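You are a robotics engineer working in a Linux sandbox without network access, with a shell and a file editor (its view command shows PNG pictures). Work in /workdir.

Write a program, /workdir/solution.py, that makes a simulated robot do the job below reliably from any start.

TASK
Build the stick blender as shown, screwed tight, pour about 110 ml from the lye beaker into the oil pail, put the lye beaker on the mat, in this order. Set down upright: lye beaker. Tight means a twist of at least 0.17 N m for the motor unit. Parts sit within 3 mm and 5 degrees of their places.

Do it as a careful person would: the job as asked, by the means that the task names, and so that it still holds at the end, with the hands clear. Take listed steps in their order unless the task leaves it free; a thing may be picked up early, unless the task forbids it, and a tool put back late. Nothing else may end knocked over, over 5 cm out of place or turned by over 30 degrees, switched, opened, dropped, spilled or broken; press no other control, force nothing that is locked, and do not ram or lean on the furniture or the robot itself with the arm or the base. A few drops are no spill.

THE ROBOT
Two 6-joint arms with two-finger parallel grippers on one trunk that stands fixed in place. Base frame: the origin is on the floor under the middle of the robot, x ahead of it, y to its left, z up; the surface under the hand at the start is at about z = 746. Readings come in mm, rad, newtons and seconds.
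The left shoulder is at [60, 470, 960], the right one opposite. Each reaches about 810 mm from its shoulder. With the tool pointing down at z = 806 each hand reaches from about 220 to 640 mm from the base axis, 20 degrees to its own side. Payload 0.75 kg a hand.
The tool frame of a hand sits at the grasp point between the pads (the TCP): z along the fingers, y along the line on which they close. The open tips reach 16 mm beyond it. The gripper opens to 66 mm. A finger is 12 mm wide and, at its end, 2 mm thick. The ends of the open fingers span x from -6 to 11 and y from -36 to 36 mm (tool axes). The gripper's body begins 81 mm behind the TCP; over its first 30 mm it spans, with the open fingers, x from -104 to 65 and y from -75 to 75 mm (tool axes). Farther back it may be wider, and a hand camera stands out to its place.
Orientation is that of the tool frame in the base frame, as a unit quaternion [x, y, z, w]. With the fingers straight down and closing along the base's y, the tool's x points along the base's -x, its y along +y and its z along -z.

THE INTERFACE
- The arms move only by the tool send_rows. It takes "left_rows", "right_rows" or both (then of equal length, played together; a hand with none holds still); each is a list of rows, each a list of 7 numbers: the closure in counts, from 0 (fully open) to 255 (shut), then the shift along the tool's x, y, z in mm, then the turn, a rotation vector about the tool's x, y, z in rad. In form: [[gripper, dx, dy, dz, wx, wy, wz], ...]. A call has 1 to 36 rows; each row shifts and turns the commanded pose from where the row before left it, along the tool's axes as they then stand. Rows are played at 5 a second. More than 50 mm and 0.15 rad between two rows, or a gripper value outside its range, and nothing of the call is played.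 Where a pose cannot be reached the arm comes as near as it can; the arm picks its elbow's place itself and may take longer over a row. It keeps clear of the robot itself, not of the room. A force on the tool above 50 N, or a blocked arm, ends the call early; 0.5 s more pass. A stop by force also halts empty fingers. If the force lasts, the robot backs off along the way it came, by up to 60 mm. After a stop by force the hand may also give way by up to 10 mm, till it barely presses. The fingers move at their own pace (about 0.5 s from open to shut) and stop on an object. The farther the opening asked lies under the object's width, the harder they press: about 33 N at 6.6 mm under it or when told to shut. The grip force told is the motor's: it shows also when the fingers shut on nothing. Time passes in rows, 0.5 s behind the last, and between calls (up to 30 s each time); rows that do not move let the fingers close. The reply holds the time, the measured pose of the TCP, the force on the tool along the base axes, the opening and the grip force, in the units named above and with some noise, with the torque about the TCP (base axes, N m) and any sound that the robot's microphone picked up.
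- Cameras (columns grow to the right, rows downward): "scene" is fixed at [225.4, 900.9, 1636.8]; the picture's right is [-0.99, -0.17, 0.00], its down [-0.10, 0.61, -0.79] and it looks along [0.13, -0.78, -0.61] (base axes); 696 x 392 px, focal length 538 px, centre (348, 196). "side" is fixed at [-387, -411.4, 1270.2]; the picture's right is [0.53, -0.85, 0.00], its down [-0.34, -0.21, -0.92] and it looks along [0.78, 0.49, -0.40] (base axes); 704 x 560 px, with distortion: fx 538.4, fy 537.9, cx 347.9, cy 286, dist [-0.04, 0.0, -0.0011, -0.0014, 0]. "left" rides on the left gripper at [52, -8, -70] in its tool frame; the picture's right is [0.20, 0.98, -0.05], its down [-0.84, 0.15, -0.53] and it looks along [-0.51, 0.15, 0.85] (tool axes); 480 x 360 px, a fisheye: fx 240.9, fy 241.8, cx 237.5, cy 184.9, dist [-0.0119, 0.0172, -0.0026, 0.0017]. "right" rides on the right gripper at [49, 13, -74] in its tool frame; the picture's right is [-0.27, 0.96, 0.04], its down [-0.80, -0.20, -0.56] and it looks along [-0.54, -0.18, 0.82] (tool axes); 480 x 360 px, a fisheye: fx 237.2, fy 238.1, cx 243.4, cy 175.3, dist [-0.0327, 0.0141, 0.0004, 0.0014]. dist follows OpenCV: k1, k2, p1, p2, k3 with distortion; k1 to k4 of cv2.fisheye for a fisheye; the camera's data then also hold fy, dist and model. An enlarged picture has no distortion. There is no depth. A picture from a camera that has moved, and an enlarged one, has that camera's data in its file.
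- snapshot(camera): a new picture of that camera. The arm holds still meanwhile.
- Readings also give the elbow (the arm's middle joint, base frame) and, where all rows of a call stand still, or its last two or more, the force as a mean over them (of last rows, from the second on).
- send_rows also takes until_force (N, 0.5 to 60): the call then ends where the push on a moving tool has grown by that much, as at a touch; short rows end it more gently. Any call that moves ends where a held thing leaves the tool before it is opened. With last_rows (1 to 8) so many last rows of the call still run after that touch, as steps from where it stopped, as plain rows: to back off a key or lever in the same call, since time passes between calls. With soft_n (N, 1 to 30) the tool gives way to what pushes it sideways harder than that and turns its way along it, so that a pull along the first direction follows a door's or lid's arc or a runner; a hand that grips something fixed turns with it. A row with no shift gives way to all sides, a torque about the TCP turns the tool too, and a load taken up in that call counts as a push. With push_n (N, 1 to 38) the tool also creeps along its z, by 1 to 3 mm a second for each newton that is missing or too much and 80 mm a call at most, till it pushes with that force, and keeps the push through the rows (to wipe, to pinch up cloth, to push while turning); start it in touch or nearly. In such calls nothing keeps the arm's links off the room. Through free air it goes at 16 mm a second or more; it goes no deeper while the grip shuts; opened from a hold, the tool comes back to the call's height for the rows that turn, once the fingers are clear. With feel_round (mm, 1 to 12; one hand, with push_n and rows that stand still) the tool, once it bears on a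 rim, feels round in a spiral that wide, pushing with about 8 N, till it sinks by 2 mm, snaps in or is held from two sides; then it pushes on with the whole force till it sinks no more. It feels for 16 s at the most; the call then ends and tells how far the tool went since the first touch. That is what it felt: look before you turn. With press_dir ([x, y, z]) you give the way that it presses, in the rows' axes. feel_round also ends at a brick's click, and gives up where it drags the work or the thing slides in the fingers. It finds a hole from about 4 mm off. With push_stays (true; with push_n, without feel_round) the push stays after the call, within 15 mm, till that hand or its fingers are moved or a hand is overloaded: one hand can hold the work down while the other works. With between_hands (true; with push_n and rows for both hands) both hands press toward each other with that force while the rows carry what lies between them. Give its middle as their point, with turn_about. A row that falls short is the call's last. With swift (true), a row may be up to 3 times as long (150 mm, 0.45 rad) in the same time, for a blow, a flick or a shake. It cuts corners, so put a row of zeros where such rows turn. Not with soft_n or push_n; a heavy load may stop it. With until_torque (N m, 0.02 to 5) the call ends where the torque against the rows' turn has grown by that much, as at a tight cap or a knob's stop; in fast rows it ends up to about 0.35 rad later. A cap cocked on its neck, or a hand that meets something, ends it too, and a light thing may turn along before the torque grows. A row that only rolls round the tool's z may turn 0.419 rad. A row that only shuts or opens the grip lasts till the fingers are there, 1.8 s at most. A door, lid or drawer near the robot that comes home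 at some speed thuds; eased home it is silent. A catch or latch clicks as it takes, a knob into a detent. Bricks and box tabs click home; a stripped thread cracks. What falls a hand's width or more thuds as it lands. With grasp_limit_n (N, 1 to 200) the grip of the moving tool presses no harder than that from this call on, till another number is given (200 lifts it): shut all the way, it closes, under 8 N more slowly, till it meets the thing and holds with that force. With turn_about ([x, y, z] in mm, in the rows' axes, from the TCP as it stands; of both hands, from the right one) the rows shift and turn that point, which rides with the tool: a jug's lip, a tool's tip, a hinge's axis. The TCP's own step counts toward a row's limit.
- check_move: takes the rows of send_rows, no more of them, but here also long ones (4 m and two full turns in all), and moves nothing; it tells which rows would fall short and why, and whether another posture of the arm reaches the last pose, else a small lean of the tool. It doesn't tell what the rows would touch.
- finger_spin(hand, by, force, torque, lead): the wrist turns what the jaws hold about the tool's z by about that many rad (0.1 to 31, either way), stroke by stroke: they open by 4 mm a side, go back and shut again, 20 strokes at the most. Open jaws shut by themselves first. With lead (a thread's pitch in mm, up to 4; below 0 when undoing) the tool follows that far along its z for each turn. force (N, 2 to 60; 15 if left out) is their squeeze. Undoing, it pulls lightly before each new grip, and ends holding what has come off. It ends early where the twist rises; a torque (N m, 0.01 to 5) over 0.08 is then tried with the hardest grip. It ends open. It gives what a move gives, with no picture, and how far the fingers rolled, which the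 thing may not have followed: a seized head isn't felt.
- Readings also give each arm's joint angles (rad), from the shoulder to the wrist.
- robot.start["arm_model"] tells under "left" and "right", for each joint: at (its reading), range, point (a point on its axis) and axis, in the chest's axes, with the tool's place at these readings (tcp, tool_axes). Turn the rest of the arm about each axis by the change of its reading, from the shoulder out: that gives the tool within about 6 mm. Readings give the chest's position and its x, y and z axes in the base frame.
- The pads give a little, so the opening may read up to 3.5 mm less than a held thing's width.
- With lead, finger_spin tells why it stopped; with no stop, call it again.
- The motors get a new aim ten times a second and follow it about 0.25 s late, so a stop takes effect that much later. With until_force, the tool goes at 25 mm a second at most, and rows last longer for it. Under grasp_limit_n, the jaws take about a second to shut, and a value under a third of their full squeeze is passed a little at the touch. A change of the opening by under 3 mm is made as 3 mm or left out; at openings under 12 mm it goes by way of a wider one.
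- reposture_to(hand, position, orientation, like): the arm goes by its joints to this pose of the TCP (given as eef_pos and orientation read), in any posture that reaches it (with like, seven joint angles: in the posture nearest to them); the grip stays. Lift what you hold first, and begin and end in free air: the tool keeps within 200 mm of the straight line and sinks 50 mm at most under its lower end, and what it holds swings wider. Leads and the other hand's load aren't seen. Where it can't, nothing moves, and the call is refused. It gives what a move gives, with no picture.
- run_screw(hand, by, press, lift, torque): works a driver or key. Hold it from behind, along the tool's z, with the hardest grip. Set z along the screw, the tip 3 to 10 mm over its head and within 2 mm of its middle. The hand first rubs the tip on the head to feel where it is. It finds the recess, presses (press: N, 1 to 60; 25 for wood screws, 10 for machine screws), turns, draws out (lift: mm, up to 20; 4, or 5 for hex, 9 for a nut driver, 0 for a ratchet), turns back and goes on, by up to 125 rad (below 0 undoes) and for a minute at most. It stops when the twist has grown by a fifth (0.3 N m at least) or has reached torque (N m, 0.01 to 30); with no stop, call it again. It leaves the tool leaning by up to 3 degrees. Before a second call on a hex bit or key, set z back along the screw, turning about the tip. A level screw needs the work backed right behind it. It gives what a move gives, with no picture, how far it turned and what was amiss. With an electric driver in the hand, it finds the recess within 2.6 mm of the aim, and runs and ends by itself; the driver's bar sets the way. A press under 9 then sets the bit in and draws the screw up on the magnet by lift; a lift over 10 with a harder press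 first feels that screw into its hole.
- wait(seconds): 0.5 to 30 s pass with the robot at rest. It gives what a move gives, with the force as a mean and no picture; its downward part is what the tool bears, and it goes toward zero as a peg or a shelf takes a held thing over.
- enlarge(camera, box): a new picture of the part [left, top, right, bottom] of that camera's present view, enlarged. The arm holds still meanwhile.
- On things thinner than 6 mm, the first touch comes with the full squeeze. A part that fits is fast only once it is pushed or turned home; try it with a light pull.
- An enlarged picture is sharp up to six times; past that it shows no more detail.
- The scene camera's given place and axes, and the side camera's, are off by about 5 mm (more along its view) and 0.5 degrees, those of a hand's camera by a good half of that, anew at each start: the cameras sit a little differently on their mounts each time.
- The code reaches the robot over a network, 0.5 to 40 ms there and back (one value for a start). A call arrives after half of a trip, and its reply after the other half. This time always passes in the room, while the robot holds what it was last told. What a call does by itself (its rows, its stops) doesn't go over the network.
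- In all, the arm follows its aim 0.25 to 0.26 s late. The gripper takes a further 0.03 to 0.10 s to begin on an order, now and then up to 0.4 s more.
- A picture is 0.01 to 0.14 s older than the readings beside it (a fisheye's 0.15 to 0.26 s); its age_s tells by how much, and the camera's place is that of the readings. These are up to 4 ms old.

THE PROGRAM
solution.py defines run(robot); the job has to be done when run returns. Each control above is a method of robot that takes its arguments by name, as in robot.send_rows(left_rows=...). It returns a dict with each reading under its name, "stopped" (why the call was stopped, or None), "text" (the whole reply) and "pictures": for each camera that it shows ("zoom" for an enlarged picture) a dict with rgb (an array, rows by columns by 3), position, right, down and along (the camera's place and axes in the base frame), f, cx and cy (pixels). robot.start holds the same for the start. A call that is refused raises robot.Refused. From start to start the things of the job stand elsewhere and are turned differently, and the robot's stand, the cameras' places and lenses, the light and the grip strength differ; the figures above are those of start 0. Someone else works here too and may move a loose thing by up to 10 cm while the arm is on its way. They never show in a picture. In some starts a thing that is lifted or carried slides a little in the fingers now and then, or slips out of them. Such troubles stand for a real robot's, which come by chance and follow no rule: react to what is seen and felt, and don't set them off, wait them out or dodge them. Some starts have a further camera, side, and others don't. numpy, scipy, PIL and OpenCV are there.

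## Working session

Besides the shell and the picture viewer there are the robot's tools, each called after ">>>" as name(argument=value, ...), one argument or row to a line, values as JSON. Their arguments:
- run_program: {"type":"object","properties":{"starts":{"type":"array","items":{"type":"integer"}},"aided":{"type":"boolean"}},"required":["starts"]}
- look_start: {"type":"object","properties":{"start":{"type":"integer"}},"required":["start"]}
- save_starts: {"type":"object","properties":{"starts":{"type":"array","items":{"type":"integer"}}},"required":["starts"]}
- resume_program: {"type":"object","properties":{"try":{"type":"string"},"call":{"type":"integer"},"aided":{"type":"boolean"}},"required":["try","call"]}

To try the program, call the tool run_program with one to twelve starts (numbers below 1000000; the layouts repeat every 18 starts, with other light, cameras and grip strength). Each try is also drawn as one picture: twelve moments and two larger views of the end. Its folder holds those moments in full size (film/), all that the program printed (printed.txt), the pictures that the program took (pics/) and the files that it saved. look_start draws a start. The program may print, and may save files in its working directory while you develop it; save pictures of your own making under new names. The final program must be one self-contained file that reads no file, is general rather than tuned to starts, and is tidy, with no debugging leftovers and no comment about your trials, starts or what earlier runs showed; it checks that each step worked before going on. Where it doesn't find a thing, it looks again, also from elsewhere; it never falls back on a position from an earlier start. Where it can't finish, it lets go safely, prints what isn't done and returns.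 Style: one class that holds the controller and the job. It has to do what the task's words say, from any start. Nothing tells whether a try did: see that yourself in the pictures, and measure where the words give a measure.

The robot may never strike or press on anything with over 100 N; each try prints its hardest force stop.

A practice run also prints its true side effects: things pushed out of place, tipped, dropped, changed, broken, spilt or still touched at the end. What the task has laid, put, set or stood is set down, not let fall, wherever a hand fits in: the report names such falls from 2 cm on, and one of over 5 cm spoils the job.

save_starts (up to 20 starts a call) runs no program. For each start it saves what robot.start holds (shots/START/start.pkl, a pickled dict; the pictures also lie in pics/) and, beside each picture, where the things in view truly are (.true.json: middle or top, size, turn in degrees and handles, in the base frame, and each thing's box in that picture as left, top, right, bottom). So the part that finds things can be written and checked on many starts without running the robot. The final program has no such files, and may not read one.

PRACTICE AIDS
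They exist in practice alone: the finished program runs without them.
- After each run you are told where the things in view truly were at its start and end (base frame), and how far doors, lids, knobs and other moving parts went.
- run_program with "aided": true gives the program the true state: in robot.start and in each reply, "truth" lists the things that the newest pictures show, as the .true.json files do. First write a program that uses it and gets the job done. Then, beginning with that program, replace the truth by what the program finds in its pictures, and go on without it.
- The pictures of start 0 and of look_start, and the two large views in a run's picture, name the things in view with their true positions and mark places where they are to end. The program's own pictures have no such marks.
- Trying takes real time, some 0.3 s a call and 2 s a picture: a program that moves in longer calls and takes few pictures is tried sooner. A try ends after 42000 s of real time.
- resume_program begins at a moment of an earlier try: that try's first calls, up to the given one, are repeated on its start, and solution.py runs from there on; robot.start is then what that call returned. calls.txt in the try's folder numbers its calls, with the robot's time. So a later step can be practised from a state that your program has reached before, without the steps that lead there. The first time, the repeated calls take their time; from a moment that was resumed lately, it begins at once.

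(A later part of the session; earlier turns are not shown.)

>>> run_program(
  starts=[9012,9013,9014,9015,9016,9017],
)

```text
start 9012: the program ran to its end; ended at 860 s after 665 calls; force stops 0; side effects: none; picture: runs/049_start9012/film.png
truly, at the start (base frame, mm): beater rod middle [455.0, 211.0, 820.0], turned -151.0 degrees; blender shaft middle [365.0, 121.0, 817.0], turned -27.0 degrees; drive coupling middle [307.0, 42.0, 760.0], turned 15.0 degrees; motor unit middle [371.0, 300.0, 776.0], turned 166.0 degrees; battery pack middle [533.0, 170.0, 773.0], turned 161.0 degrees; lye beaker middle [605.0, -109.0, 798.0], turned -132.0 degrees; oil pail middle [388.0, -94.0, 798.0], turned -160.0 degrees; mat top [564.0, -322.0, 753.0], turned -83.0 degrees
truly, at the end (base frame, mm): beater rod middle [502.0, 24.0, 843.0], turned -132.0 degrees; blender shaft middle [502.0, 24.0, 832.0], turned 172.0 degrees; drive coupling middle [502.0, 24.0, 913.0], turned 66.0 degrees; motor unit middle [502.0, 24.0, 947.0], turned 75.0 degrees; battery pack middle [502.0, 24.0, 1020.0], turned 144.0 degrees; lye beaker middle [565.0, -320.0, 801.0], turned -100.0 degrees; oil pail middle [388.0, -94.0, 798.0], turned -160.0 degrees; mat top [564.0, -322.0, 753.0], turned -83.0 degrees
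the motor takes a twist of about 0.22 N m
the motor takes a twist of about 0.42 N m
the pail has taken about 115 ml of the beaker's 119 ml
all done

start 9013: the program ran to its end; ended at 1445 s after 1270 calls; force stops 0; side effects: lye beaker tipped; spilled 109 ml or g; something was spilt; picture: runs/049_start9013/film.png
truly, at the start (base frame, mm): beater rod middle [546.0, 289.0, 807.0], turned 113.0 degrees; blender shaft middle [454.0, 259.0, 804.0], turned -55.0 degrees; drive coupling middle [347.0, 21.0, 746.0], turned -26.0 degrees; motor unit middle [565.0, -9.0, 763.0], turned -103.0 degrees; battery pack middle [276.0, 49.0, 760.0], turned 70.0 degrees; lye beaker middle [286.0, -332.0, 784.0], turned -173.0 degrees; oil pail middle [380.0, -131.0, 784.0], turned -8.0 degrees; mat top [427.0, -317.0, 740.0], turned -95.0 degrees
truly, at the end (base frame, mm): beater rod middle [435.0, 34.0, 830.0], turned 125.0 degrees; blender shaft middle [435.0, 34.0, 819.0], turned -33.0 degrees; drive coupling middle [435.0, 34.0, 901.0], turned -15.0 degrees; motor unit middle [435.0, 34.0, 935.0], turned 180.0 degrees; battery pack middle [435.0, 34.0, 1009.0], turned -170.0 degrees; lye beaker middle [559.0, -438.0, 763.0], turned -78.0 degrees; oil pail middle [359.0, -134.0, 784.0], turned -12.0 degrees; mat top [427.0, -317.0, 740.0], turned -95.0 degrees
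the motor takes a twist of about 0.72 N m
the pail has taken about 80 ml of the beaker's 119 ml
looking for the pail
trouble: something holds the right arm back
trouble: the right arm was stopped: stopped in row 7 (right hand): the held thing left the tool; the commanded pose is now the measured one
looking for the beaker
trouble: the beaker is nowhere to be seen
looking for the beaker
trouble: the beaker is nowhere to be seen
looking for the beaker
trouble: the beaker is nowhere to be seen
looking for the beaker
trouble: the beaker is nowhere to be seen
not done: put the beaker on the mat

start 9014: the program ran to its end; ended at 1000 s after 771 calls; force stops 0; side effects: none; picture: runs/049_start9014/film.png
truly, at the start (base frame, mm): beater rod middle [270.0, 454.0, 816.0], turned 175.0 degrees; blender shaft middle [406.0, 525.0, 813.0], turned 83.0 degrees; drive coupling middle [331.0, 481.0, 757.0], turned -30.0 degrees; motor unit middle [297.0, 326.0, 773.0], turned -55.0 degrees; battery pack middle [411.0, 415.0, 770.0], turned 110.0 degrees; lye beaker middle [352.0, -39.0, 795.0], turned -94.0 degrees; oil pail middle [554.0, 76.0, 795.0], turned 6.0 degrees; mat top [567.0, -91.0, 750.0], turned -75.0 degrees
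truly, at the end (base frame, mm): beater rod middle [459.0, 242.0, 839.0], turned 71.0 degrees; blender shaft middle [460.0, 242.0, 828.0], turned 124.0 degrees; drive coupling middle [460.0, 241.0, 909.0], turned 13.0 degrees; motor unit middle [460.0, 242.0, 942.0], turned -107.0 degrees; battery pack middle [460.0, 242.0, 1015.0], turned -20.0 degrees; lye beaker middle [569.0, -91.0, 798.0], turned -116.0 degrees; oil pail middle [554.0, 76.0, 795.0], turned 6.0 degrees; mat top [567.0, -91.0, 750.0], turned -75.0 degrees
the motor takes a twist of about 0.21 N m
trouble: the left arm was stopped: stopped in row 6 (left hand): the held thing left the tool; the commanded pose is now the measured one
looking for the body
the motor takes a twist of about 0.51 N m
the pail has taken about 117 ml of the beaker's 120 ml
all done

start 9015: the program ran to its end; ended at 908 s after 720 calls; force stops 0; side effects: none; picture: runs/049_start9015/film.png
truly, at the start (base frame, mm): beater rod middle [546.0, -11.0, 830.0], turned 59.0 degrees; blender shaft middle [323.0, 207.0, 827.0], turned 141.0 degrees; drive coupling middle [416.0, 262.0, 762.0], turned -117.0 degrees; motor unit middle [266.0, 44.0, 780.0], turned -90.0 degrees; battery pack middle [481.0, 192.0, 777.0], turned 88.0 degrees; lye beaker middle [242.0, -172.0, 799.0], turned 98.0 degrees; oil pail middle [384.0, -118.0, 799.0], turned -86.0 degrees; mat top [404.0, -324.0, 754.0], turned -100.0 degrees
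truly, at the end (base frame, mm): beater rod middle [445.0, 24.0, 856.0], turned 21.0 degrees; blender shaft middle [445.0, 25.0, 844.0], turned 75.0 degrees; drive coupling middle [445.0, 24.0, 936.0], turned -68.0 degrees; motor unit middle [445.0, 25.0, 975.0], turned -6.0 degrees; battery pack middle [445.0, 25.0, 1058.0], turned 162.0 degrees; lye beaker middle [404.0, -322.0, 802.0], turned 69.0 degrees; oil pail middle [384.0, -118.0, 799.0], turned -86.0 degrees; mat top [404.0, -324.0, 754.0], turned -100.0 degrees
the motor takes a twist of about 0.22 N m
the motor takes a twist of about 0.74 N m
the pail has taken about 122 ml of the beaker's 120 ml
all done

start 9016: the program ran to its end; ended at 913 s after 717 calls; force stops 0; side effects: none; picture: runs/049_start9016/film.png
truly, at the start (base frame, mm): beater rod middle [315.0, 199.0, 816.0], turned -10.0 degrees; blender shaft middle [393.0, 161.0, 813.0], turned 2.0 degrees; drive coupling middle [369.0, 48.0, 751.0], turned -1.0 degrees; motor unit middle [563.0, 106.0, 769.0], turned -168.0 degrees; battery pack middle [340.0, -23.0, 766.0], turned 139.0 degrees; lye beaker middle [380.0, -249.0, 789.0], turned -158.0 degrees; oil pail middle [537.0, -255.0, 789.0], turned 119.0 degrees; mat top [496.0, -380.0, 744.0], turned -96.0 degrees
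truly, at the end (base frame, mm): beater rod middle [513.0, -29.0, 840.0], turned -47.0 degrees; blender shaft middle [513.0, -30.0, 829.0], turned -34.0 degrees; drive coupling middle [513.0, -29.0, 916.0], turned 50.0 degrees; motor unit middle [513.0, -30.0, 953.0], turned 13.0 degrees; battery pack middle [513.0, -30.0, 1031.0], turned -151.0 degrees; lye beaker middle [498.0, -379.0, 792.0], turned -158.0 degrees; oil pail middle [537.0, -255.0, 789.0], turned 119.0 degrees; mat top [496.0, -380.0, 744.0], turned -96.0 degrees
the motor takes a twist of about 0.25 N m
the motor takes a twist of about 0.81 N m
the pail has taken about 113 ml of the beaker's 120 ml
all done

start 9017: the program ran to its end; ended at 896 s after 687 calls; force stops 0; side effects: none; picture: runs/049_start9017/film.png
truly, at the start (base frame, mm): beater rod middle [314.0, 108.0, 810.0], turned -114.0 degrees; blender shaft middle [530.0, 315.0, 807.0], turned -161.0 degrees; drive coupling middle [260.0, 354.0, 746.0], turned 100.0 degrees; motor unit middle [408.0, 239.0, 763.0], turned -91.0 degrees; battery pack middle [336.0, 297.0, 760.0], turned -84.0 degrees; lye beaker middle [273.0, -288.0, 783.0], turned 44.0 degrees; oil pail middle [378.0, -95.0, 783.0], turned -172.0 degrees; mat top [423.0, -290.0, 738.0], turned -94.0 degrees
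truly, at the end (base frame, mm): beater rod middle [429.0, 60.0, 834.0], turned -86.0 degrees; blender shaft middle [429.0, 61.0, 823.0], turned 61.0 degrees; drive coupling middle [429.0, 61.0, 910.0], turned 82.0 degrees; motor unit middle [429.0, 61.0, 946.0], turned 83.0 degrees; battery pack middle [429.0, 61.0, 1025.0], turned 16.0 degrees; lye beaker middle [424.0, -289.0, 786.0], turned 24.0 degrees; oil pail middle [378.0, -95.0, 783.0], turned -172.0 degrees; mat top [423.0, -290.0, 738.0], turned -94.0 degrees
the motor takes a twist of about 0.32 N m
the motor takes a twist of about 0.48 N m
the pail has taken about 118 ml of the beaker's 120 ml
all done
```

View /workdir/runs/049_start9013/film.png

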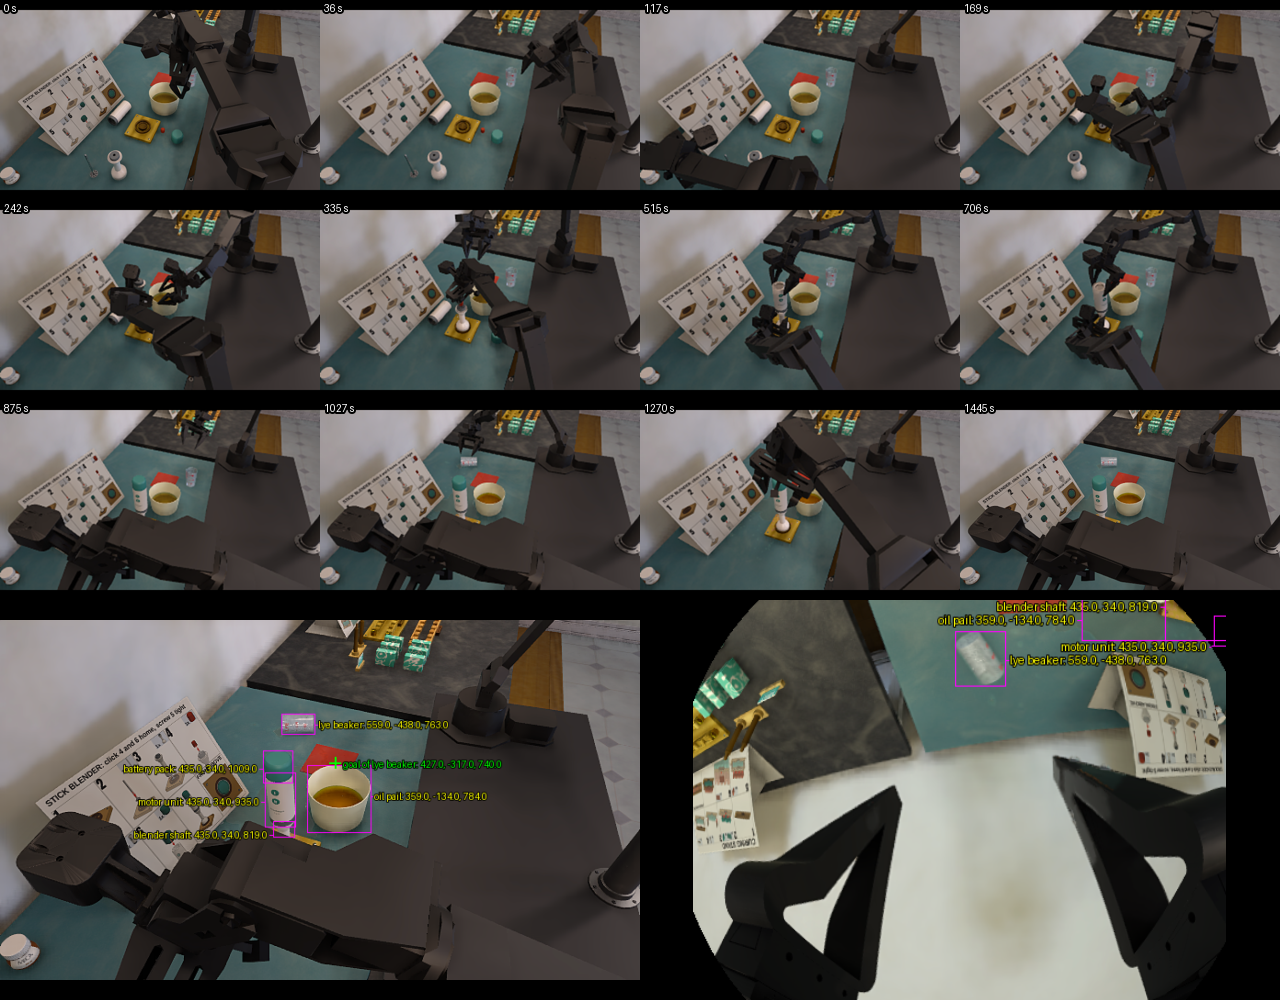

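```bash
cd /workdir; ls src dev; wc -l src/*.py; ls runs/049_start9013 runs/049_start9013/film; ls runs/049_start9013/pics | wc -l
```

```text
dev:
ba.py
ba1.py
ba2.py
ba3.py
ba4.py
ctl.py
e1.py
e10.py
e11.py
e12.py
e13.py
e14.py
e2.py
e3.py
e4.py
e5.py
e6.py
e7.py
e8.py
e9.py
ffit.py
ffit2.py
h12.pkl
h15.pkl
h3.pkl
kfit.py
kfit2.py
kfit3.py
kfit4.py
kin.py
last.sh
layouts.pkl
lib6.py
m.png
m2.png
m_scene0.png
m_scene1.png
m_side0.png
m_side1.png
mont.py
o12.txt
o15.txt
o3.txt
off.py
overview.py
plot.py
rect.py
rt_122.pkl
rt_165.pkl
rt_203.pkl
rt_370.pkl
rt_50.pkl
rt_56.pkl
sim0.txt
sim1.txt
sim2.txt
sim_122.pkl
sim_128.pkl
sim_165.pkl
sim_203.pkl
sim_219.pkl
sim_233.pkl
sim_338.pkl
sim_370.pkl
sim_403.pkl
sim_42.pkl
sim_449.pkl
sim_50.pkl
sim_525.pkl
sim_528.pkl
sim_55.pkl
sim_56.pkl
sim_577.pkl
sweep.pkl
t1.py
t2.py
t3.py
t4.py
t5.py
t6.py
t7.py
t8.py
t9.py
vis.py
w12.pkl
w15.pkl
w3.pkl
wb12.pkl
wb15.pkl
wb3.pkl

src:
build.sh
cl.py
e.py
ed.py
fake.py
hooks.py
inject.py
lg.sh
lint.py
main.py
mh.py
o1.py
o2.py
o3.py
o4.py
ol.py
p1_geo.py
p2_vis.py
p3_ctl.py
p4_see.py
p5_job.py
resume.txt
sc.py
sc2.py
sim.py
sm.sh
t.py
t1.py
t10.py
t11.py
t12.py
t13.py
t14.py
t15.py
t16.py
t2.py
t3.py
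t4.py
t5.py
t6.py
t7.py
t8.py
t9.py
x1.py
x2.py
x3.py
x4.py
x5.py
x6.py
     6 src/cl.py
    53 src/e.py
     4 src/ed.py
    27 src/fake.py
   115 src/hooks.py
    12 src/inject.py
    20 src/lint.py
  1995 src/main.py
    12 src/mh.py
    21 src/o1.py
    19 src/o2.py
    29 src/o3.py
    18 src/o4.py
    59 src/ol.py
   198 src/p1_geo.py
   258 src/p2_vis.py
   423 src/p3_ctl.py
   463 src/p4_see.py
   653 src/p5_job.py
     6 src/sc.py
    13 src/sc2.py
    69 src/sim.py
    16 src/t.py
     7 src/t1.py
    10 src/t10.py
    16 src/t11.py
    11 src/t12.py
     5 src/t13.py
    15 src/t14.py
    11 src/t15.py
    17 src/t16.py
     9 src/t2.py
     4 src/t3.py
    13 src/t4.py
    11 src/t5.py
    14 src/t6.py
     9 src/t7.py
     4 src/t8.py
    16 src/t9.py
    14 src/x1.py
    23 src/x2.py
     5 src/x3.py
    27 src/x4.py
     6 src/x5.py
    13 src/x6.py
  4749 total
runs/049_start9013:
calls.txt
film
film.png
pics
printed.txt
solution.py

runs/049_start9013/film:
00_0s.png
01_36s.png
02_117s.png
03_169s.png
04_242s.png
05_335s.png
06_515s.png
07_706s.png
08_875s.png
09_1027s.png
10_1270s.png
11_1445s.png
1016
```

```bash
cd /workdir && sed -n 1,520p src/main.py
```

```text
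"""Builds the stick blender in its jig, pours lye into the oil pail and sets the beaker on the mat.

The arms and cameras are first calibrated against the things on the table. Each thing is then found,
followed and checked by fitting its outline to the edges in several pictures.

Lengths are in mm, angles in rad, forces in N. Poses are 4 x 4 matrices, and most helpers take whole
stacks of them. The world frame is the robot's base frame, raised to the table top.
"""
import itertools
from functools import partial
from types import SimpleNamespace as Record

import cv2
import numpy as np
from numpy.linalg import inv, norm
from scipy.sparse.csgraph import dijkstra
from scipy.spatial.transform import Rotation

# ---------------------------------------------------------------------------------------- geometry

X, Y, Z = 0, 1, 2
UP = np.array([0.0, 0.0, 1.0])
IDENTITY = np.eye(4)


def unit(vectors):
    return vectors / (norm(vectors, axis=-1, keepdims=True) + 1e-12)


def turn(axis, angle):
    i, j = (axis + 1) % 3, (axis + 2) % 3
    pose = np.zeros(np.shape(angle) + (4, 4)) + IDENTITY
    pose[..., i, i] = pose[..., j, j] = np.cos(angle)
    pose[..., j, i] = np.sin(angle)
    pose[..., i, j] = -np.sin(angle)
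    return pose


def shift(offset):
    pose = np.zeros(np.shape(offset)[:-1] + (4, 4)) + IDENTITY
    pose[..., :3, 3] = offset
    return pose


def step_pose(step):
    """The pose of a step, which is a shift followed by a rotation vector."""
    pose = shift(step[..., :3])
    pose[..., :3, :3] = Rotation.from_rotvec(step[..., 3:]).as_matrix()
    return pose


def step_between(start, end):
    """The step from one pose to another, in the axes of the first."""
    change = inv(start) @ end
    return np.concatenate([change[..., :3, 3], Rotation.from_matrix(change[..., :3, :3]).as_rotvec()], -1)


def poses_between(start, end, shares):
    return start @ step_pose(np.outer(shares, step_between(start, end)))


def apply(pose, points):
    """The points (n x 3) of a frame as seen from outside it."""
    return points @ np.swapaxes(pose[..., :3, :3], -1, -2) + pose[..., None, :3, 3]


def place(pose):
    return pose[..., :3, 3]


def heading(azimuth, pitch, roll=0.0):
    """A tool that points along the azimuth and down by the pitch; with no roll its camera is below it."""
    return turn(Z, azimuth) @ turn(Y, np.pi / 2 + pitch) @ turn(Z, roll)


def grid(*axes):
    """All combinations of the values, as one array for each axis."""
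    return [values.ravel() for values in np.meshgrid(*axes, indexing="ij")]


def lattice(ticks, heights=0.0):
    """The points that have one of the ticks as x and as y, and one of the heights."""
    return np.column_stack(grid(ticks, ticks, heights))


def spoke(angle):
    return np.stack([np.cos(angle), np.sin(angle), 0 * angle], -1)


def balls_apart(centres, radii, others, other_radii):
    """The least distance between two sets of balls."""
    products = centres @ np.swapaxes(others, -1, -2)
    squares = (centres ** 2).sum(-1)[..., None] + (others ** 2).sum(-1)[..., None, :] - 2 * products
    return (np.sqrt(abs(squares)) - radii[:, None] - other_radii).min((-1, -2))


def unknown(spread, expected=0.0):
    """Numbers to be estimated, with what is expected of them beforehand."""
    spread = np.array(spread, float)
    return Record(value=expected + 0 * spread, expected=expected + 0 * spread, spread=spread)


# --------------------------------------------------------------------------------------- the robot

SHOULDERS = {"left": np.array([60.0, 470.0, 960.0]), "right": np.array([60.0, -470.0, 960.0])}
UPPER_ARM, FOREARM, HAND, ELBOW_KINK = 305.85, 300.0, 199.7, 0.19595
JOINT_AXES = [Z, Y, Y, Z, Y, Z]
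JOINT_LOW = np.array([-1.75, -1.1, 0.55, -2.9, -1.72, -2.9])
JOINT_HIGH = np.array([1.75, 1.19, 2.8, 2.9, 1.95, 2.9])
LINK_WEIGHTS = [(1, 7.85, [0, 0, 199]), (2, 7.36, [0, 0, 180]), (5, 7.36, [-15, 0, -115])]
SOFTNESS = np.array([5, 3.7, 1.6, 12, 8, 10]) * 1e-3  # how far a joint trails its aim, per N m
FRICTION = np.array([3.5, 11.5, 7, 3, 4, 4.5]) * 1e-3  # how far it trails by friction
LOADED_FRICTION = np.array([0, 1.2, 0, 0, 0, 0]) * 1e-3  # the same, per N m
EASY_LIFT = 9.9  # N m: a shoulder cannot raise much more than this
OPENING = 66.0
PAD = np.array([3.0, 0.0, 9.5])  # the middle of the flat pads, in the tool frame
FINGERTIP = np.array([3.0, 0.0, 16.0])
PLATFORM = np.array([[-400, -700, 790], [181, 700, 836]])  # two corners, in the base frame


def body_balls():
    """Balls that cover an arm: link, centre in that link's frame, radius, and the jaw that carries them."""
    balls = [(0, 0, 0, -95, 75, 0)]
    balls += [(1, -0.2 * z, 0, z, 42, 0) for z in range(0, 300, 48)]
    balls += [(2, 0, 0, z, 48 if z < 100 else 36, 0) for z in range(0, 301, 43)]
    balls += [(4, 0, 0, z, 33, 0) for z in (35, 70)]
    balls += [(5, x, y, -81, 20, 0) for x in (-12, 12) for y in (-62, -31, 0, 31, 62)]
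    balls += [(5, -42, 0, -120, 28, 0), (5, -82, 0, -124, 33, 0), (5, 53, 0, -79, 22, 0)]
    finger = [(4.5, 3, 14.5, 5), (6, 4, 7, 5), (0, 4, 7, 5), (2, 6, -2, 9), (6, 10, -15, 9), (-4, 10, -15, 9),
              (7, 14, -31, 12), (-7, 14, -31, 12), (15, 16, -51, 15), (-11, 16, -51, 15)]
    balls += [(5, x, y * jaw, z, radius, jaw) for jaw in (-1, 1) for x, y, z, radius in finger]
    balls = np.array(balls, float)
    return Record(link=balls[:, 0].astype(int), centre=balls[:, 1:4], radius=balls[:, 4], jaw=balls[:, 5])


BODY = body_balls()


def link_frames(q):
    """The frames of the six links, seen from the shoulder; the last is the tool's."""
    frames = [turn(Z, q[..., 0])]
    frames.append(frames[-1] @ turn(Y, q[..., 1] + ELBOW_KINK))
    frames.append(frames[-1] @ shift(UP * UPPER_ARM) @ turn(Y, q[..., 2] - ELBOW_KINK))
    frames.append(frames[-1] @ shift(UP * FOREARM) @ turn(Z, q[..., 3]))
    frames.append(frames[-1] @ turn(Y, q[..., 4]))
    frames.append(frames[-1] @ shift(UP * HAND) @ turn(Z, q[..., 5]))
    return np.stack(frames, -3)


def tool_frame(q):
    return link_frames(q)[..., 5, :, :]


def joints_for(tool, bend):
    """The joints that give a tool frame, with the wrist bent to the side of bend; NaN out of reach."""
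    x, y, z = np.moveaxis(place(tool) - HAND * tool[..., :3, Z], -1, 0)
    cosine = (x * x + y * y + z * z - UPPER_ARM ** 2 - FOREARM ** 2) / (2 * UPPER_ARM * FOREARM)
    elbow = np.arccos(np.where(abs(cosine) < 1, cosine, np.nan))
    waist = np.arctan2(y, x)
    lean = np.arctan2(np.hypot(x, y), z) - np.arctan2(FOREARM * np.sin(elbow), UPPER_ARM + FOREARM * cosine)
    wrist = turn(Y, -lean - elbow) @ turn(Z, -waist) @ tool
    return np.stack([waist, lean - ELBOW_KINK, elbow + ELBOW_KINK,
                     np.arctan2(bend * wrist[..., Y, Z], bend * wrist[..., X, Z]),
                     bend * np.arccos(np.clip(wrist[..., Z, Z], -1, 1)),
                     np.arctan2(bend * wrist[..., Z, Y], -bend * wrist[..., Z, X])], -1)


def joint_axes(frames):
    return np.stack([frames[..., joint, :3, axis] for joint, axis in enumerate(JOINT_AXES)], -2)


def torques(frames, force, link=5, point=(0, 0, 0)):
    """What a force on a point of a link puts on the joints, in N m."""
    levers = apply(frames[..., link, :, :], np.array([point])) - place(frames)
    moments = levers @ np.cross(np.eye(3), force)
    return (joint_axes(frames) * moments).sum(-1) * (np.arange(6) <= link) / 1000


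def weight_torques(q, load):
    frames = link_frames(q)
    return sum(torques(frames, -UP * weight, link, point) for link, weight, point in LINK_WEIGHTS + [(5, load, PAD)])


def read_joints(reply, hand):
    """The joints of a reply, refined by its finer reading of the TCP."""
    mirror = -np.sign(SHOULDERS[hand][Y])
    q = np.delete(reply[hand + "_joint angles"], 2) * [mirror, 1, 1, mirror, 1, mirror]
    frames = link_frames(q)
    rates = np.cross(joint_axes(frames), place(frames[5]) - place(frames))
    miss = reply[hand + "_eef_pos"] - SHOULDERS[hand] - place(frames[5])
    return q + np.linalg.solve(rates @ rates.T + 250 ** 2 * np.eye(6), rates @ miss)


def strain(q):
    """How awkward a posture is: small in mid-range, infinite past a limit or with the wrist straight."""
    spare = np.concatenate([q - JOINT_LOW, JOINT_HIGH - q, abs(q[..., 4:5]) - 0.3], -1)
    return np.where((spare > 0).all(-1), (np.maximum(1 - spare / 0.35, 0) ** 2).sum(-1), np.inf)


# -------------------------------------------------------------------------------------- the things

RING, WALL = 1, 2  # a corner of a profile shows as a circle; the wall above it shows as a contour


def shape(profile=(), slab=None):
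    """A body of revolution (rows of radius, height, marks) and/or a slab (half width, half depth, height)."""
    profile = np.array(profile, float).reshape(-1, 3)
    corners = np.vstack([profile[:, :2]] + ([] if slab is None else [[np.hypot(*slab[:2]), slab[2]]]))
    radius, height = corners.max(0)
    return Record(profile=profile, slab=None if slab is None else np.array(slab, float),
                  radius=radius, height=height, extent=max(radius, height / 2))


SHAPES = {
    "pail": shape([(0, 0, 0), (64, 0, WALL), (74, 95.3, RING), (72, 95.3, 0), (62, 3, 0), (0, 3, 0)]),
    "jig": shape([(38, 16, RING | WALL), (38, 26, RING), (33, 26, RING), (31, 16, 0), (21, 16, WALL), (21, 28, 0),
                  (17.5, 28, 0), (16.5, 24, 0), (0, 24, 0)], slab=(64.8, 64.8, 14.6)),
    "mat": shape(slab=(65, 65, 3)),
    "leaflet": shape(slab=(143, 198, 0.5)),
    "shaft": shape([(28, 0, 0), (30, 0, RING | WALL), (30, 18, RING | WALL), (26, 28, WALL), (12.5, 40, RING | WALL),
                    (12.5, 95, RING | WALL), (26, 124, 0), (26, 128, RING), (18, 128, RING | WALL), (18, 138.5, 0),
                    (16.5, 140, RING), (4.5, 140, RING), (4.5, 120, 0)]),
    "motor": shape([(0, 14, 0), (19, 14, 0), (19.5, 0, 0), (27, 0, RING | WALL), (27, 13.5, RING | WALL),
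                    (27, 125, RING), (19.4, 125, RING), (18, 115, 0), (0, 115, 0)]),
    "battery": shape([(0, 0, 0), (17, 0, 0), (17, 10, 0), (27, 10, RING | WALL), (27, 43, 0), (22, 48, RING),
                      (0, 48, 0)]),
    "rod": shape([(0, 0, 0), (16, 0, 0), (16, 3, RING), (6, 3, 0), (4, 9, WALL), (4, 143.5, RING), (2.3, 146, 0),
                  (0, 146, 0)]),
    "coupling": shape([(0, 9, 0), (4.4, 0, RING), (9.6, 0, RING | WALL), (9.6, 17.5, 0), (7.6, 20, RING), (0, 20, 0)]),
    "beaker": shape([(25.3, 0, RING | WALL), (28, 95.6, RING)]),
}
# The shaft with the motor screwed on, and the rod and the coupling inside, can be carried as one body.
SHAPES["body"] = shape(np.vstack([SHAPES["shaft"].profile[:7], SHAPES["motor"].profile[3:] + [0, 128, 0]]))

BEAKER_FLOOR = 1.3
MENISCUS = {"beaker": 0.7, "pail": 2.3}  # how far the still liquid climbs the wall
LIP_HEAD = 1.8  # how high the lye stands over the lip when it stops running
LEAFLET_STANCE = shift(UP * 127) @ turn(Y, -1.025)

# How freely a fit may shift and turn a thing along its own axes.
STANDING = (20, 20, 0, 0, 0, 0)
SQUARE = (20, 20, 0, 0, 0, 0.3)
LYING = (0, 20, 20, 0.3, 0, 0)
LEANING = (20, 20, 20, 0.1, 0.1, 0.1)
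HELD = (10, 1.5, 10, 0.015, 0.1, 0)
SEATED = (0.8, 0.8, 2, 0.008, 0.008, 0)
FIXED = (0.3, 0.3, 0.3, 0, 0, 0)


def lying_stance(form, scale):
    """The pose of a body of revolution that lies on its side, with its middle over the origin."""
    radii, upper = form.profile[:, 0], form.profile[:, 1] > form.height / 2
    foot, top = radii[~upper].max(), radii[upper].max()
    tipped = turn(Y, np.pi / 2 + (foot - top) / form.height)
    return shift(UP * scale * (foot + top) / 2) @ tipped @ shift(-UP * scale * form.height / 2)


def end_for_end(form, scale):
    """The pose that swaps the foot and the top of a shape."""
    return shift(UP * form.height * scale) @ turn(X, np.pi)


def bore(vessel, level):
    """A vessel's inner radius at a level."""
    return 61.7 + 0.108 * level if vessel == "pail" else 24.3 + 0.0284 * level


def volume(vessel, low, high):
    """The ml between two levels in an upright vessel."""
    return np.pi * bore(vessel, (low + high) / 2) ** 2 * (high - low) / 1000


def beaker_keeps(tilt):
    """The ml that stay in the beaker when it is tilted that far."""
    levels, lip = np.arange(BEAKER_FLOOR + 0.5, 95), SHAPES["beaker"].height
    radii = bore("beaker", levels)
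    depths = ((lip - levels) * np.cos(tilt)[..., None] + LIP_HEAD) / np.sin(tilt)[..., None]
    chord = np.clip((radii[-1] - depths) / radii, -1, 1)
    return (radii ** 2 * (np.arccos(chord) - chord * np.sqrt(1 - chord ** 2))).sum(-1) / 1000


def outline(form, eye, spacing):
    """Points on the edges that a shape turns to the eye, and the edges' directions, in the shape's frame."""
    points, directions = [], []

    def add_line(start, end):
        count = max(2, int(norm(end - start) / spacing))
        points.append(start + np.outer((np.arange(count) + 0.5) / count, end - start))
        directions.append(np.tile(unit(end - start), (count, 1)))

    bearing = np.arctan2(eye[Y], eye[X])
    for (radius, z, marks), (next_radius, next_z, _) in zip(form.profile, np.roll(form.profile, -1, 0)):
        if int(marks) & RING:
            angles = bearing + np.linspace(0, 2 * np.pi, max(4, int(2 * np.pi * radius / spacing)), endpoint=False)
            points.append(radius * spoke(angles) + z * UP)
            directions.append(spoke(angles + np.pi / 2))
        if int(marks) & WALL:
            grazing = (radius + (next_radius - radius) / (next_z - z) * (eye[Z] - z)) / (norm(eye[:2]) + 1e-9)
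            for side in (-1, 1) if abs(grazing) < 1 else ():
                out = spoke(bearing + side * np.arccos(grazing))
                add_line(radius * out + z * UP, next_radius * out + next_z * UP)
    if form.slab is not None:
        corners = form.slab * [[1, 1, 1], [-1, 1, 1], [-1, -1, 1], [1, -1, 1]]
        for start, end in zip(corners, np.roll(corners, 1, 0)):
            add_line(start, end)
    points, directions = np.vstack(points), np.vstack(directions)
    shown = ~hides(form, points, eye)
    return points[shown], directions[shown]


def hides(form, points, eye, swell=-0.05):
    """Which of the points a shape hides from the eye; all is given in the shape's frame."""
    rays = unit(eye - points)
    (x, y, z), (dx, dy, dz) = points.T[..., None], rays.T[..., None]
    (radius, low), (next_radius, high) = form.profile[:-1, :2].T, form.profile[1:, :2].T
    high = np.where(high == low, high + 0.05, high)
    slope = (next_radius - radius) / (high - low)
    width = radius + swell + slope * (z - low)
    a, b, c = dx * dx + dy * dy - (slope * dz) ** 2, x * dx + y * dy - width * slope * dz, x * x + y * y - width ** 2
    hidden = np.zeros(len(points), bool)
    with np.errstate(all="ignore"):
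        for side in (-1, 1):
            way = (side * np.sqrt(b * b - a * c) - b) / a
            hidden |= ((way > 1.5) & ((z + way * dz - low) * (z + way * dz - high) < 0)).any(1)
        if form.slab is not None:
            faces = np.array([form.slab * [-1, -1, 0] - points, form.slab - points]) / rays
            hidden |= faces.max(0).min(1) > np.maximum(faces.min(0).max(1), 1.5)
    return hidden


def distance_to(form, points):
    """How far points (in the shape's frame) are from the cylinders and the box that enclose a shape."""
    def beyond(*excess):
        return np.sqrt(sum(np.maximum(part, 0) ** 2 for part in excess)) + np.minimum(np.maximum.reduce(excess), 0)

    x, y, z = np.moveaxis(points, -1, 0)
    across = np.hypot(x, y)
    distances = [beyond(across - max(radius, next_radius), np.maximum(low - z, z - high))
                 for (radius, low, _), (next_radius, high, _) in zip(form.profile, form.profile[1:]) if high > low]
    if form.slab is not None:
        distances.append(beyond(abs(x) - form.slab[X], abs(y) - form.slab[Y], np.maximum(-z, z - form.slab[Z])))
    return np.minimum.reduce(distances)


def behind_balls(points, eye, centres, radii):
    """Which of the points the balls hide from the eye."""
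    rays, centres = points - eye, centres - eye
    along = unit(rays) @ centres.T
    inside = (centres ** 2).sum(1) - along ** 2 < radii ** 2
    return (inside & (along > 1.5 * radii) & (along < norm(rays, axis=-1)[..., None])).any(-1)


# ------------------------------------------------------------------------------------ the pictures

COLOUR_STEP = 0.02  # of the Lab values that a picture keeps
FIELD_LEVELS = 6


def picture_pose(picture):
    pose = shift(picture["position"])
    axes = np.column_stack([picture["right"], picture["down"], picture["along"]])
    pose[:3, :3] = Rotation.from_matrix(axes).as_matrix()
    return pose


def develop(picture):
    """The colours of an enlarged picture and, from fine to coarse, its fields of edge directions.

    A field holds the doubled angle of the edges' normals as a vector, 127 long at a clear edge.
    """
    colours = cv2.cvtColor(picture["rgb"].astype(np.float32) / 255, cv2.COLOR_RGB2Lab)
    colours = cv2.GaussianBlur(colours, (0, 0), 0.9) * np.float32([1, 1.3, 1.3])
    dx, dy = cv2.Sobel(colours, -1, 1, 0) / 8, cv2.Sobel(colours, -1, 0, 1) / 8
    energy = (dx * dx + dy * dy).sum(2)
    grain = max(0.3, float(np.sqrt(np.median(energy[colours[..., 0] >= np.percentile(colours[..., 0], 30)]))))
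    ridge = np.maximum(np.sqrt(energy) - cv2.GaussianBlur(np.sqrt(energy), (0, 0), 3) - grain / 2, 0) ** 2
    sharpness = ridge / (ridge + (grain + 0.15) ** 2) / (energy + 1e-6)
    field = np.dstack([(dx * dx - dy * dy).sum(2), 2 * (dx * dy).sum(2)]) * sharpness[..., None]
    fields = []
    for level in range(FIELD_LEVELS):
        strong = field * max(2, 1.2 * 2 ** level)
        fields.append((127 * strong / np.sqrt(1 + (strong ** 2).sum(2, keepdims=True))).astype(np.int8))
        field = cv2.pyrDown(field)
    return Record(colours=(colours / COLOUR_STEP).astype(np.int16), fields=fields, grain=grain, focal=picture["f"],
                  centre=np.array([picture["cx"], picture["cy"]]) - 0.5, size=np.array(energy.shape[::-1]))


def project(look, points):
    """The pixels of points that are given in the camera's frame."""
    zoom = look.focal / np.maximum(points[..., Z], 1e-3)
    return np.moveaxis([points[..., X] * zoom + look.centre[0], points[..., Y] * zoom + look.centre[1]], 0, -1)


def in_frame(look, pixels):
    column, row = pixels[..., 0], pixels[..., 1]
    return (column > 3) & (row > 3) & (column < look.size[0] - 4) & (row < look.size[1] - 4)


def near_frame(look, point, reach):
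    """Whether a picture shows anything within reach of a point that is given in the camera's frame."""
    span = reach * look.focal / max(point[Z], 1)
    return (abs(project(look, point) - look.size / 2) <= look.size / 2 + span).all()


def edge_normals(look, points, directions):
    along = unit(project(look, points + 0.1 * directions) - project(look, points))
    return along[:, ::-1] * [-1, 1]


def colours_at(look, pixels):
    spots = pixels.reshape(len(pixels), -1, 2).astype(np.float32)
    colours = cv2.remap(look.colours, spots, None, cv2.INTER_LINEAR, borderMode=cv2.BORDER_REPLICATE)
    return colours.reshape(pixels.shape[:-1] + (3,)) * COLOUR_STEP


def edge_support(look, pixels, normals, blur):
    """From -1 to 1: whether an edge with that normal runs within about blur pixels of each place."""
    level = int(np.clip(np.round(np.log2(blur) + 0.6), 0, FIELD_LEVELS - 1))
    field = look.fields[level]
    column, row = (np.moveaxis(pixels, -1, 0) / 2 ** level + 0.5).astype(int)
    found = field.reshape(-1, 2).take(row * field.shape[1] + column, axis=0, mode="clip")
    nx, ny = normals.T
    return (found[..., 0] * (nx * nx - ny * ny) + found[..., 1] * (2 * nx * ny)) / 127


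def nearest_edges(look, pixels, normals, reach):
    """How many pixels along each normal the likeliest edge lies, and how clear it is (0 to 1)."""
    steps = np.arange(-int(2.5 * reach) - 3, int(2.5 * reach) + 4)
    spots = (pixels[:, None, None] + steps[:, None, None] * normals[:, None, None]
             + np.array([-2.0, 0.0, 2.0])[:, None] * (normals[:, ::-1] * [1, -1])[:, None, None])
    strips = colours_at(look, spots)
    across = norm((strips[:, 2:] - strips[:, :-2]).mean(2), axis=2) / 2
    lengthwise = norm(strips[:, 2:-2, 2] - strips[:, 2:-2, 0], axis=2) / 4
    before, middle, after = across[:, :-2], across[:, 1:-1], across[:, 2:]
    peaks = (middle >= before) & (middle > after) & (middle > 2 * lengthwise)
    clearness = peaks * np.clip(middle / (3 * look.grain) - 0.5, 0, 1)
    best = (np.sqrt(middle) * clearness * np.exp(-0.5 * (steps[2:-2] / reach) ** 2)).argmax(1)
    before, middle, after, clearness = np.array([before, middle, after, clearness])[:, np.arange(len(best)), best]
    fraction = (before - after) / np.minimum(2 * (before + after) - 4 * middle, -1e-6)
    return steps[2:-2][best] + np.clip(fraction, -0.5, 0.5), clearness


def edge_equations(sight, seen, reach):
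    """For each edge point of a sight: how its pixel moves across the edge as the thing shifts and turns in the
    camera's frame, how far it should move, its weight, and how well it lies on an edge (0 to 1)."""
    look = sight.look
    points = apply(seen, sight.points)
    normals = edge_normals(look, points, sight.directions @ seen[:3, :3].T)
    pixels_per_mm = look.focal / points[:, Z]
    reach = np.clip(reach * np.median(pixels_per_mm), 1.2, 25)
    offsets, clearness = nearest_edges(look, project(look, points), normals, reach)
    gradient = np.column_stack([normals, -(normals * points[:, :2]).sum(1) / points[:, Z]]) * pixels_per_mm[:, None]
    agreement = clearness / (1 + (offsets / (0.7 * reach)) ** 2) ** 2
    variance = 1 + (0.6 * pixels_per_mm) ** 2
    return np.column_stack([gradient, np.cross(points, gradient)]), offsets, agreement / variance, agreement


# ----------------------------------------------------------------------------------------- the job

TABLE_HEIGHT = 746.0  # roughly, in the base frame
WORK_AREA = np.array([[200.0, -520.0], [700.0, 620.0]])  # two corners
LEAFLET_AREA = np.array([[560.0, -200.0], [800.0, 480.0]])
SURVEY_SPOTS = np.array([[430, -260, 30], [330, 60, 30], [540, 60, 30], [330, 380, 30], [540, 380, 30]], float)
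SURVEY_ORDER = ("jig", "mat", "leaflet", "shaft", "motor", "battery", "rod", "coupling", "beaker")  # after the pail
SURVEY_FLOOR = 255.0  # the arms stay above this till they know what stands on the table
GAZE = 0.25  # a hand's camera sees past the fingers at this angle to them
CRUISE_HEIGHT = 185.0  # above every loose thing
TRAVEL_ROOM = 25.0
JOINT_LEVERS = np.array([450, 450, 380, 150, 200, 80])  # about how far the hand moves, per rad
SLACK = np.array([0.3] * 3 + [7e-4] * 3)  # how far a calibrated camera may still be off in one picture
CELL = 8  # pixels
PARTS = ("rod", "shaft", "coupling", "motor", "battery")  # in the leaflet's order
LOOSE_PARTS, CLICKING_PARTS = ("rod", "shaft"), ("coupling", "battery")
KIT = ("jig", *PARTS, "body")
APPROACH, LIFT, HOVER = 65.0, 45.0, 16.0
MARGINS = (6.0, 1.0, -3.0)  # between the arms and the things: as a rule, and where there is no other way
SNUG, TIGHT = 0.03, 0.17  # N m: the end of the thread is met; the motor is tight
TWIST_NOISE = 0.055  # N m, of one reading
THREAD = 50  # the most that it takes to screw the motor on, in steps of SPINS
PRESSES = (3, 3, 9, 15, 20, 25, 29, 33, 37, 41, 45, 49, 53)  # tried one after the other till a part clicks
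SCREW_PRESS, FORCE_LIMIT = 26.0, 40.0
HELPING_GAP = 50.0
HELPING_GRASPS = list(itertools.product((58, 80), (0.1, 0.3, 0.5), (0, np.pi)))  # height on the shaft, pitch, roll
TURNING_GRASPS = ((218, -0.05), (228, 0.35), (233, 0.7), (238, 1.05))  # height above the shaft's foot, pitch
MEETING_SPOTS = np.column_stack(grid((330, 400, 470), np.arange(-140, 141, 70), (70, 140)))  # for both hands, aloft
DOSE = 110.0  # ml
CARRY_HEIGHT = 116.0  # of the beaker's foot: above the pail
LIP_INSET, RIM_GAP = 33.0, 14.0  # how far the beaker's lip is inside the pail's rim, and its wall from that rim
TILTS = np.radians(np.arange(1, 91))
NO_FORCE = np.zeros(3)
STROKE, SHORT_STROKE = 9, 3  # in screwing, in steps of SPINS
STROKE_ALOFT = 5  # the pads hold the shaft best once in an eighth of a turn
SPINS = np.radians(np.arange(0, 360, 10))

# How each thing is handled; heights are those of a kit of scale 1.
#   grip, width: where on its axis the pads take it, and how thick it is there
#   pitches: the angles between the fingers and its cross-section that serve, the best first
#   onto, entry, seat: what it goes onto, and the heights of its foot where it meets that and where it sits
#   rests: how far above its seat it may stop before it is let go, clicked or screwed home
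HANDLING = {
    "rod": Record(grip=115, width=8, weight=0.5, pitches=(0.9, 0.7, 1.1, 0.5, 0.3, 0.1),
                  onto="jig", entry=28, seat=24, rests=0),
    "shaft": Record(grip=68, width=25, weight=0.8, pitches=(0.6, 0.75, 0.45, 0.3, 0.15),
                    onto="rod", entry=170, seat=16, rests=7),
    "coupling": Record(grip=13.5, width=19, weight=0.1, pitches=(1.1, 0.9, 1.3, 1.5, 0.75, 0.65),
                       onto="rod", entry=170, seat=161, rests=7.5),
    "motor": Record(grip=69, width=54, weight=3.5, pitches=(0.35, 0.2, 0.5, 0.65, 0.05, 0.8, -0.1),
                    onto="shaft", entry=181, seat=144, rests=4),
    "battery": Record(grip=31, width=54, weight=1.2, pitches=(0.6, 0.45, 0.8, 1.0, 1.2, 1.4),
                      onto="motor", entry=269, seat=260, rests=8),
    "body": Record(grip=185, width=54, weight=4.9, pitches=(0.35, 0.2, 0.5, 0.05, 0.65),
                   onto="jig", entry=28, seat=16, rests=0.5),
    "beaker": Record(grip=57, width=54, weight=1.6, pitches=(0.45, 0.3, 0.6, 0.8, 1.0, 1.25)),
}
TOPPLED_PITCHES = (0.35, 0.2, 0.5, 0.05, 0.65, -0.1, -0.3, 0.8, -0.5, -0.65, -0.8)  # for a part that has fallen over
PARKED = np.array([0.0, -0.45, 1.75, 0.0, 1.3, 0.0])


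def cheapest(options):
    return min(options, key=lambda option: option.cost, default=Record(cost=np.inf))
```

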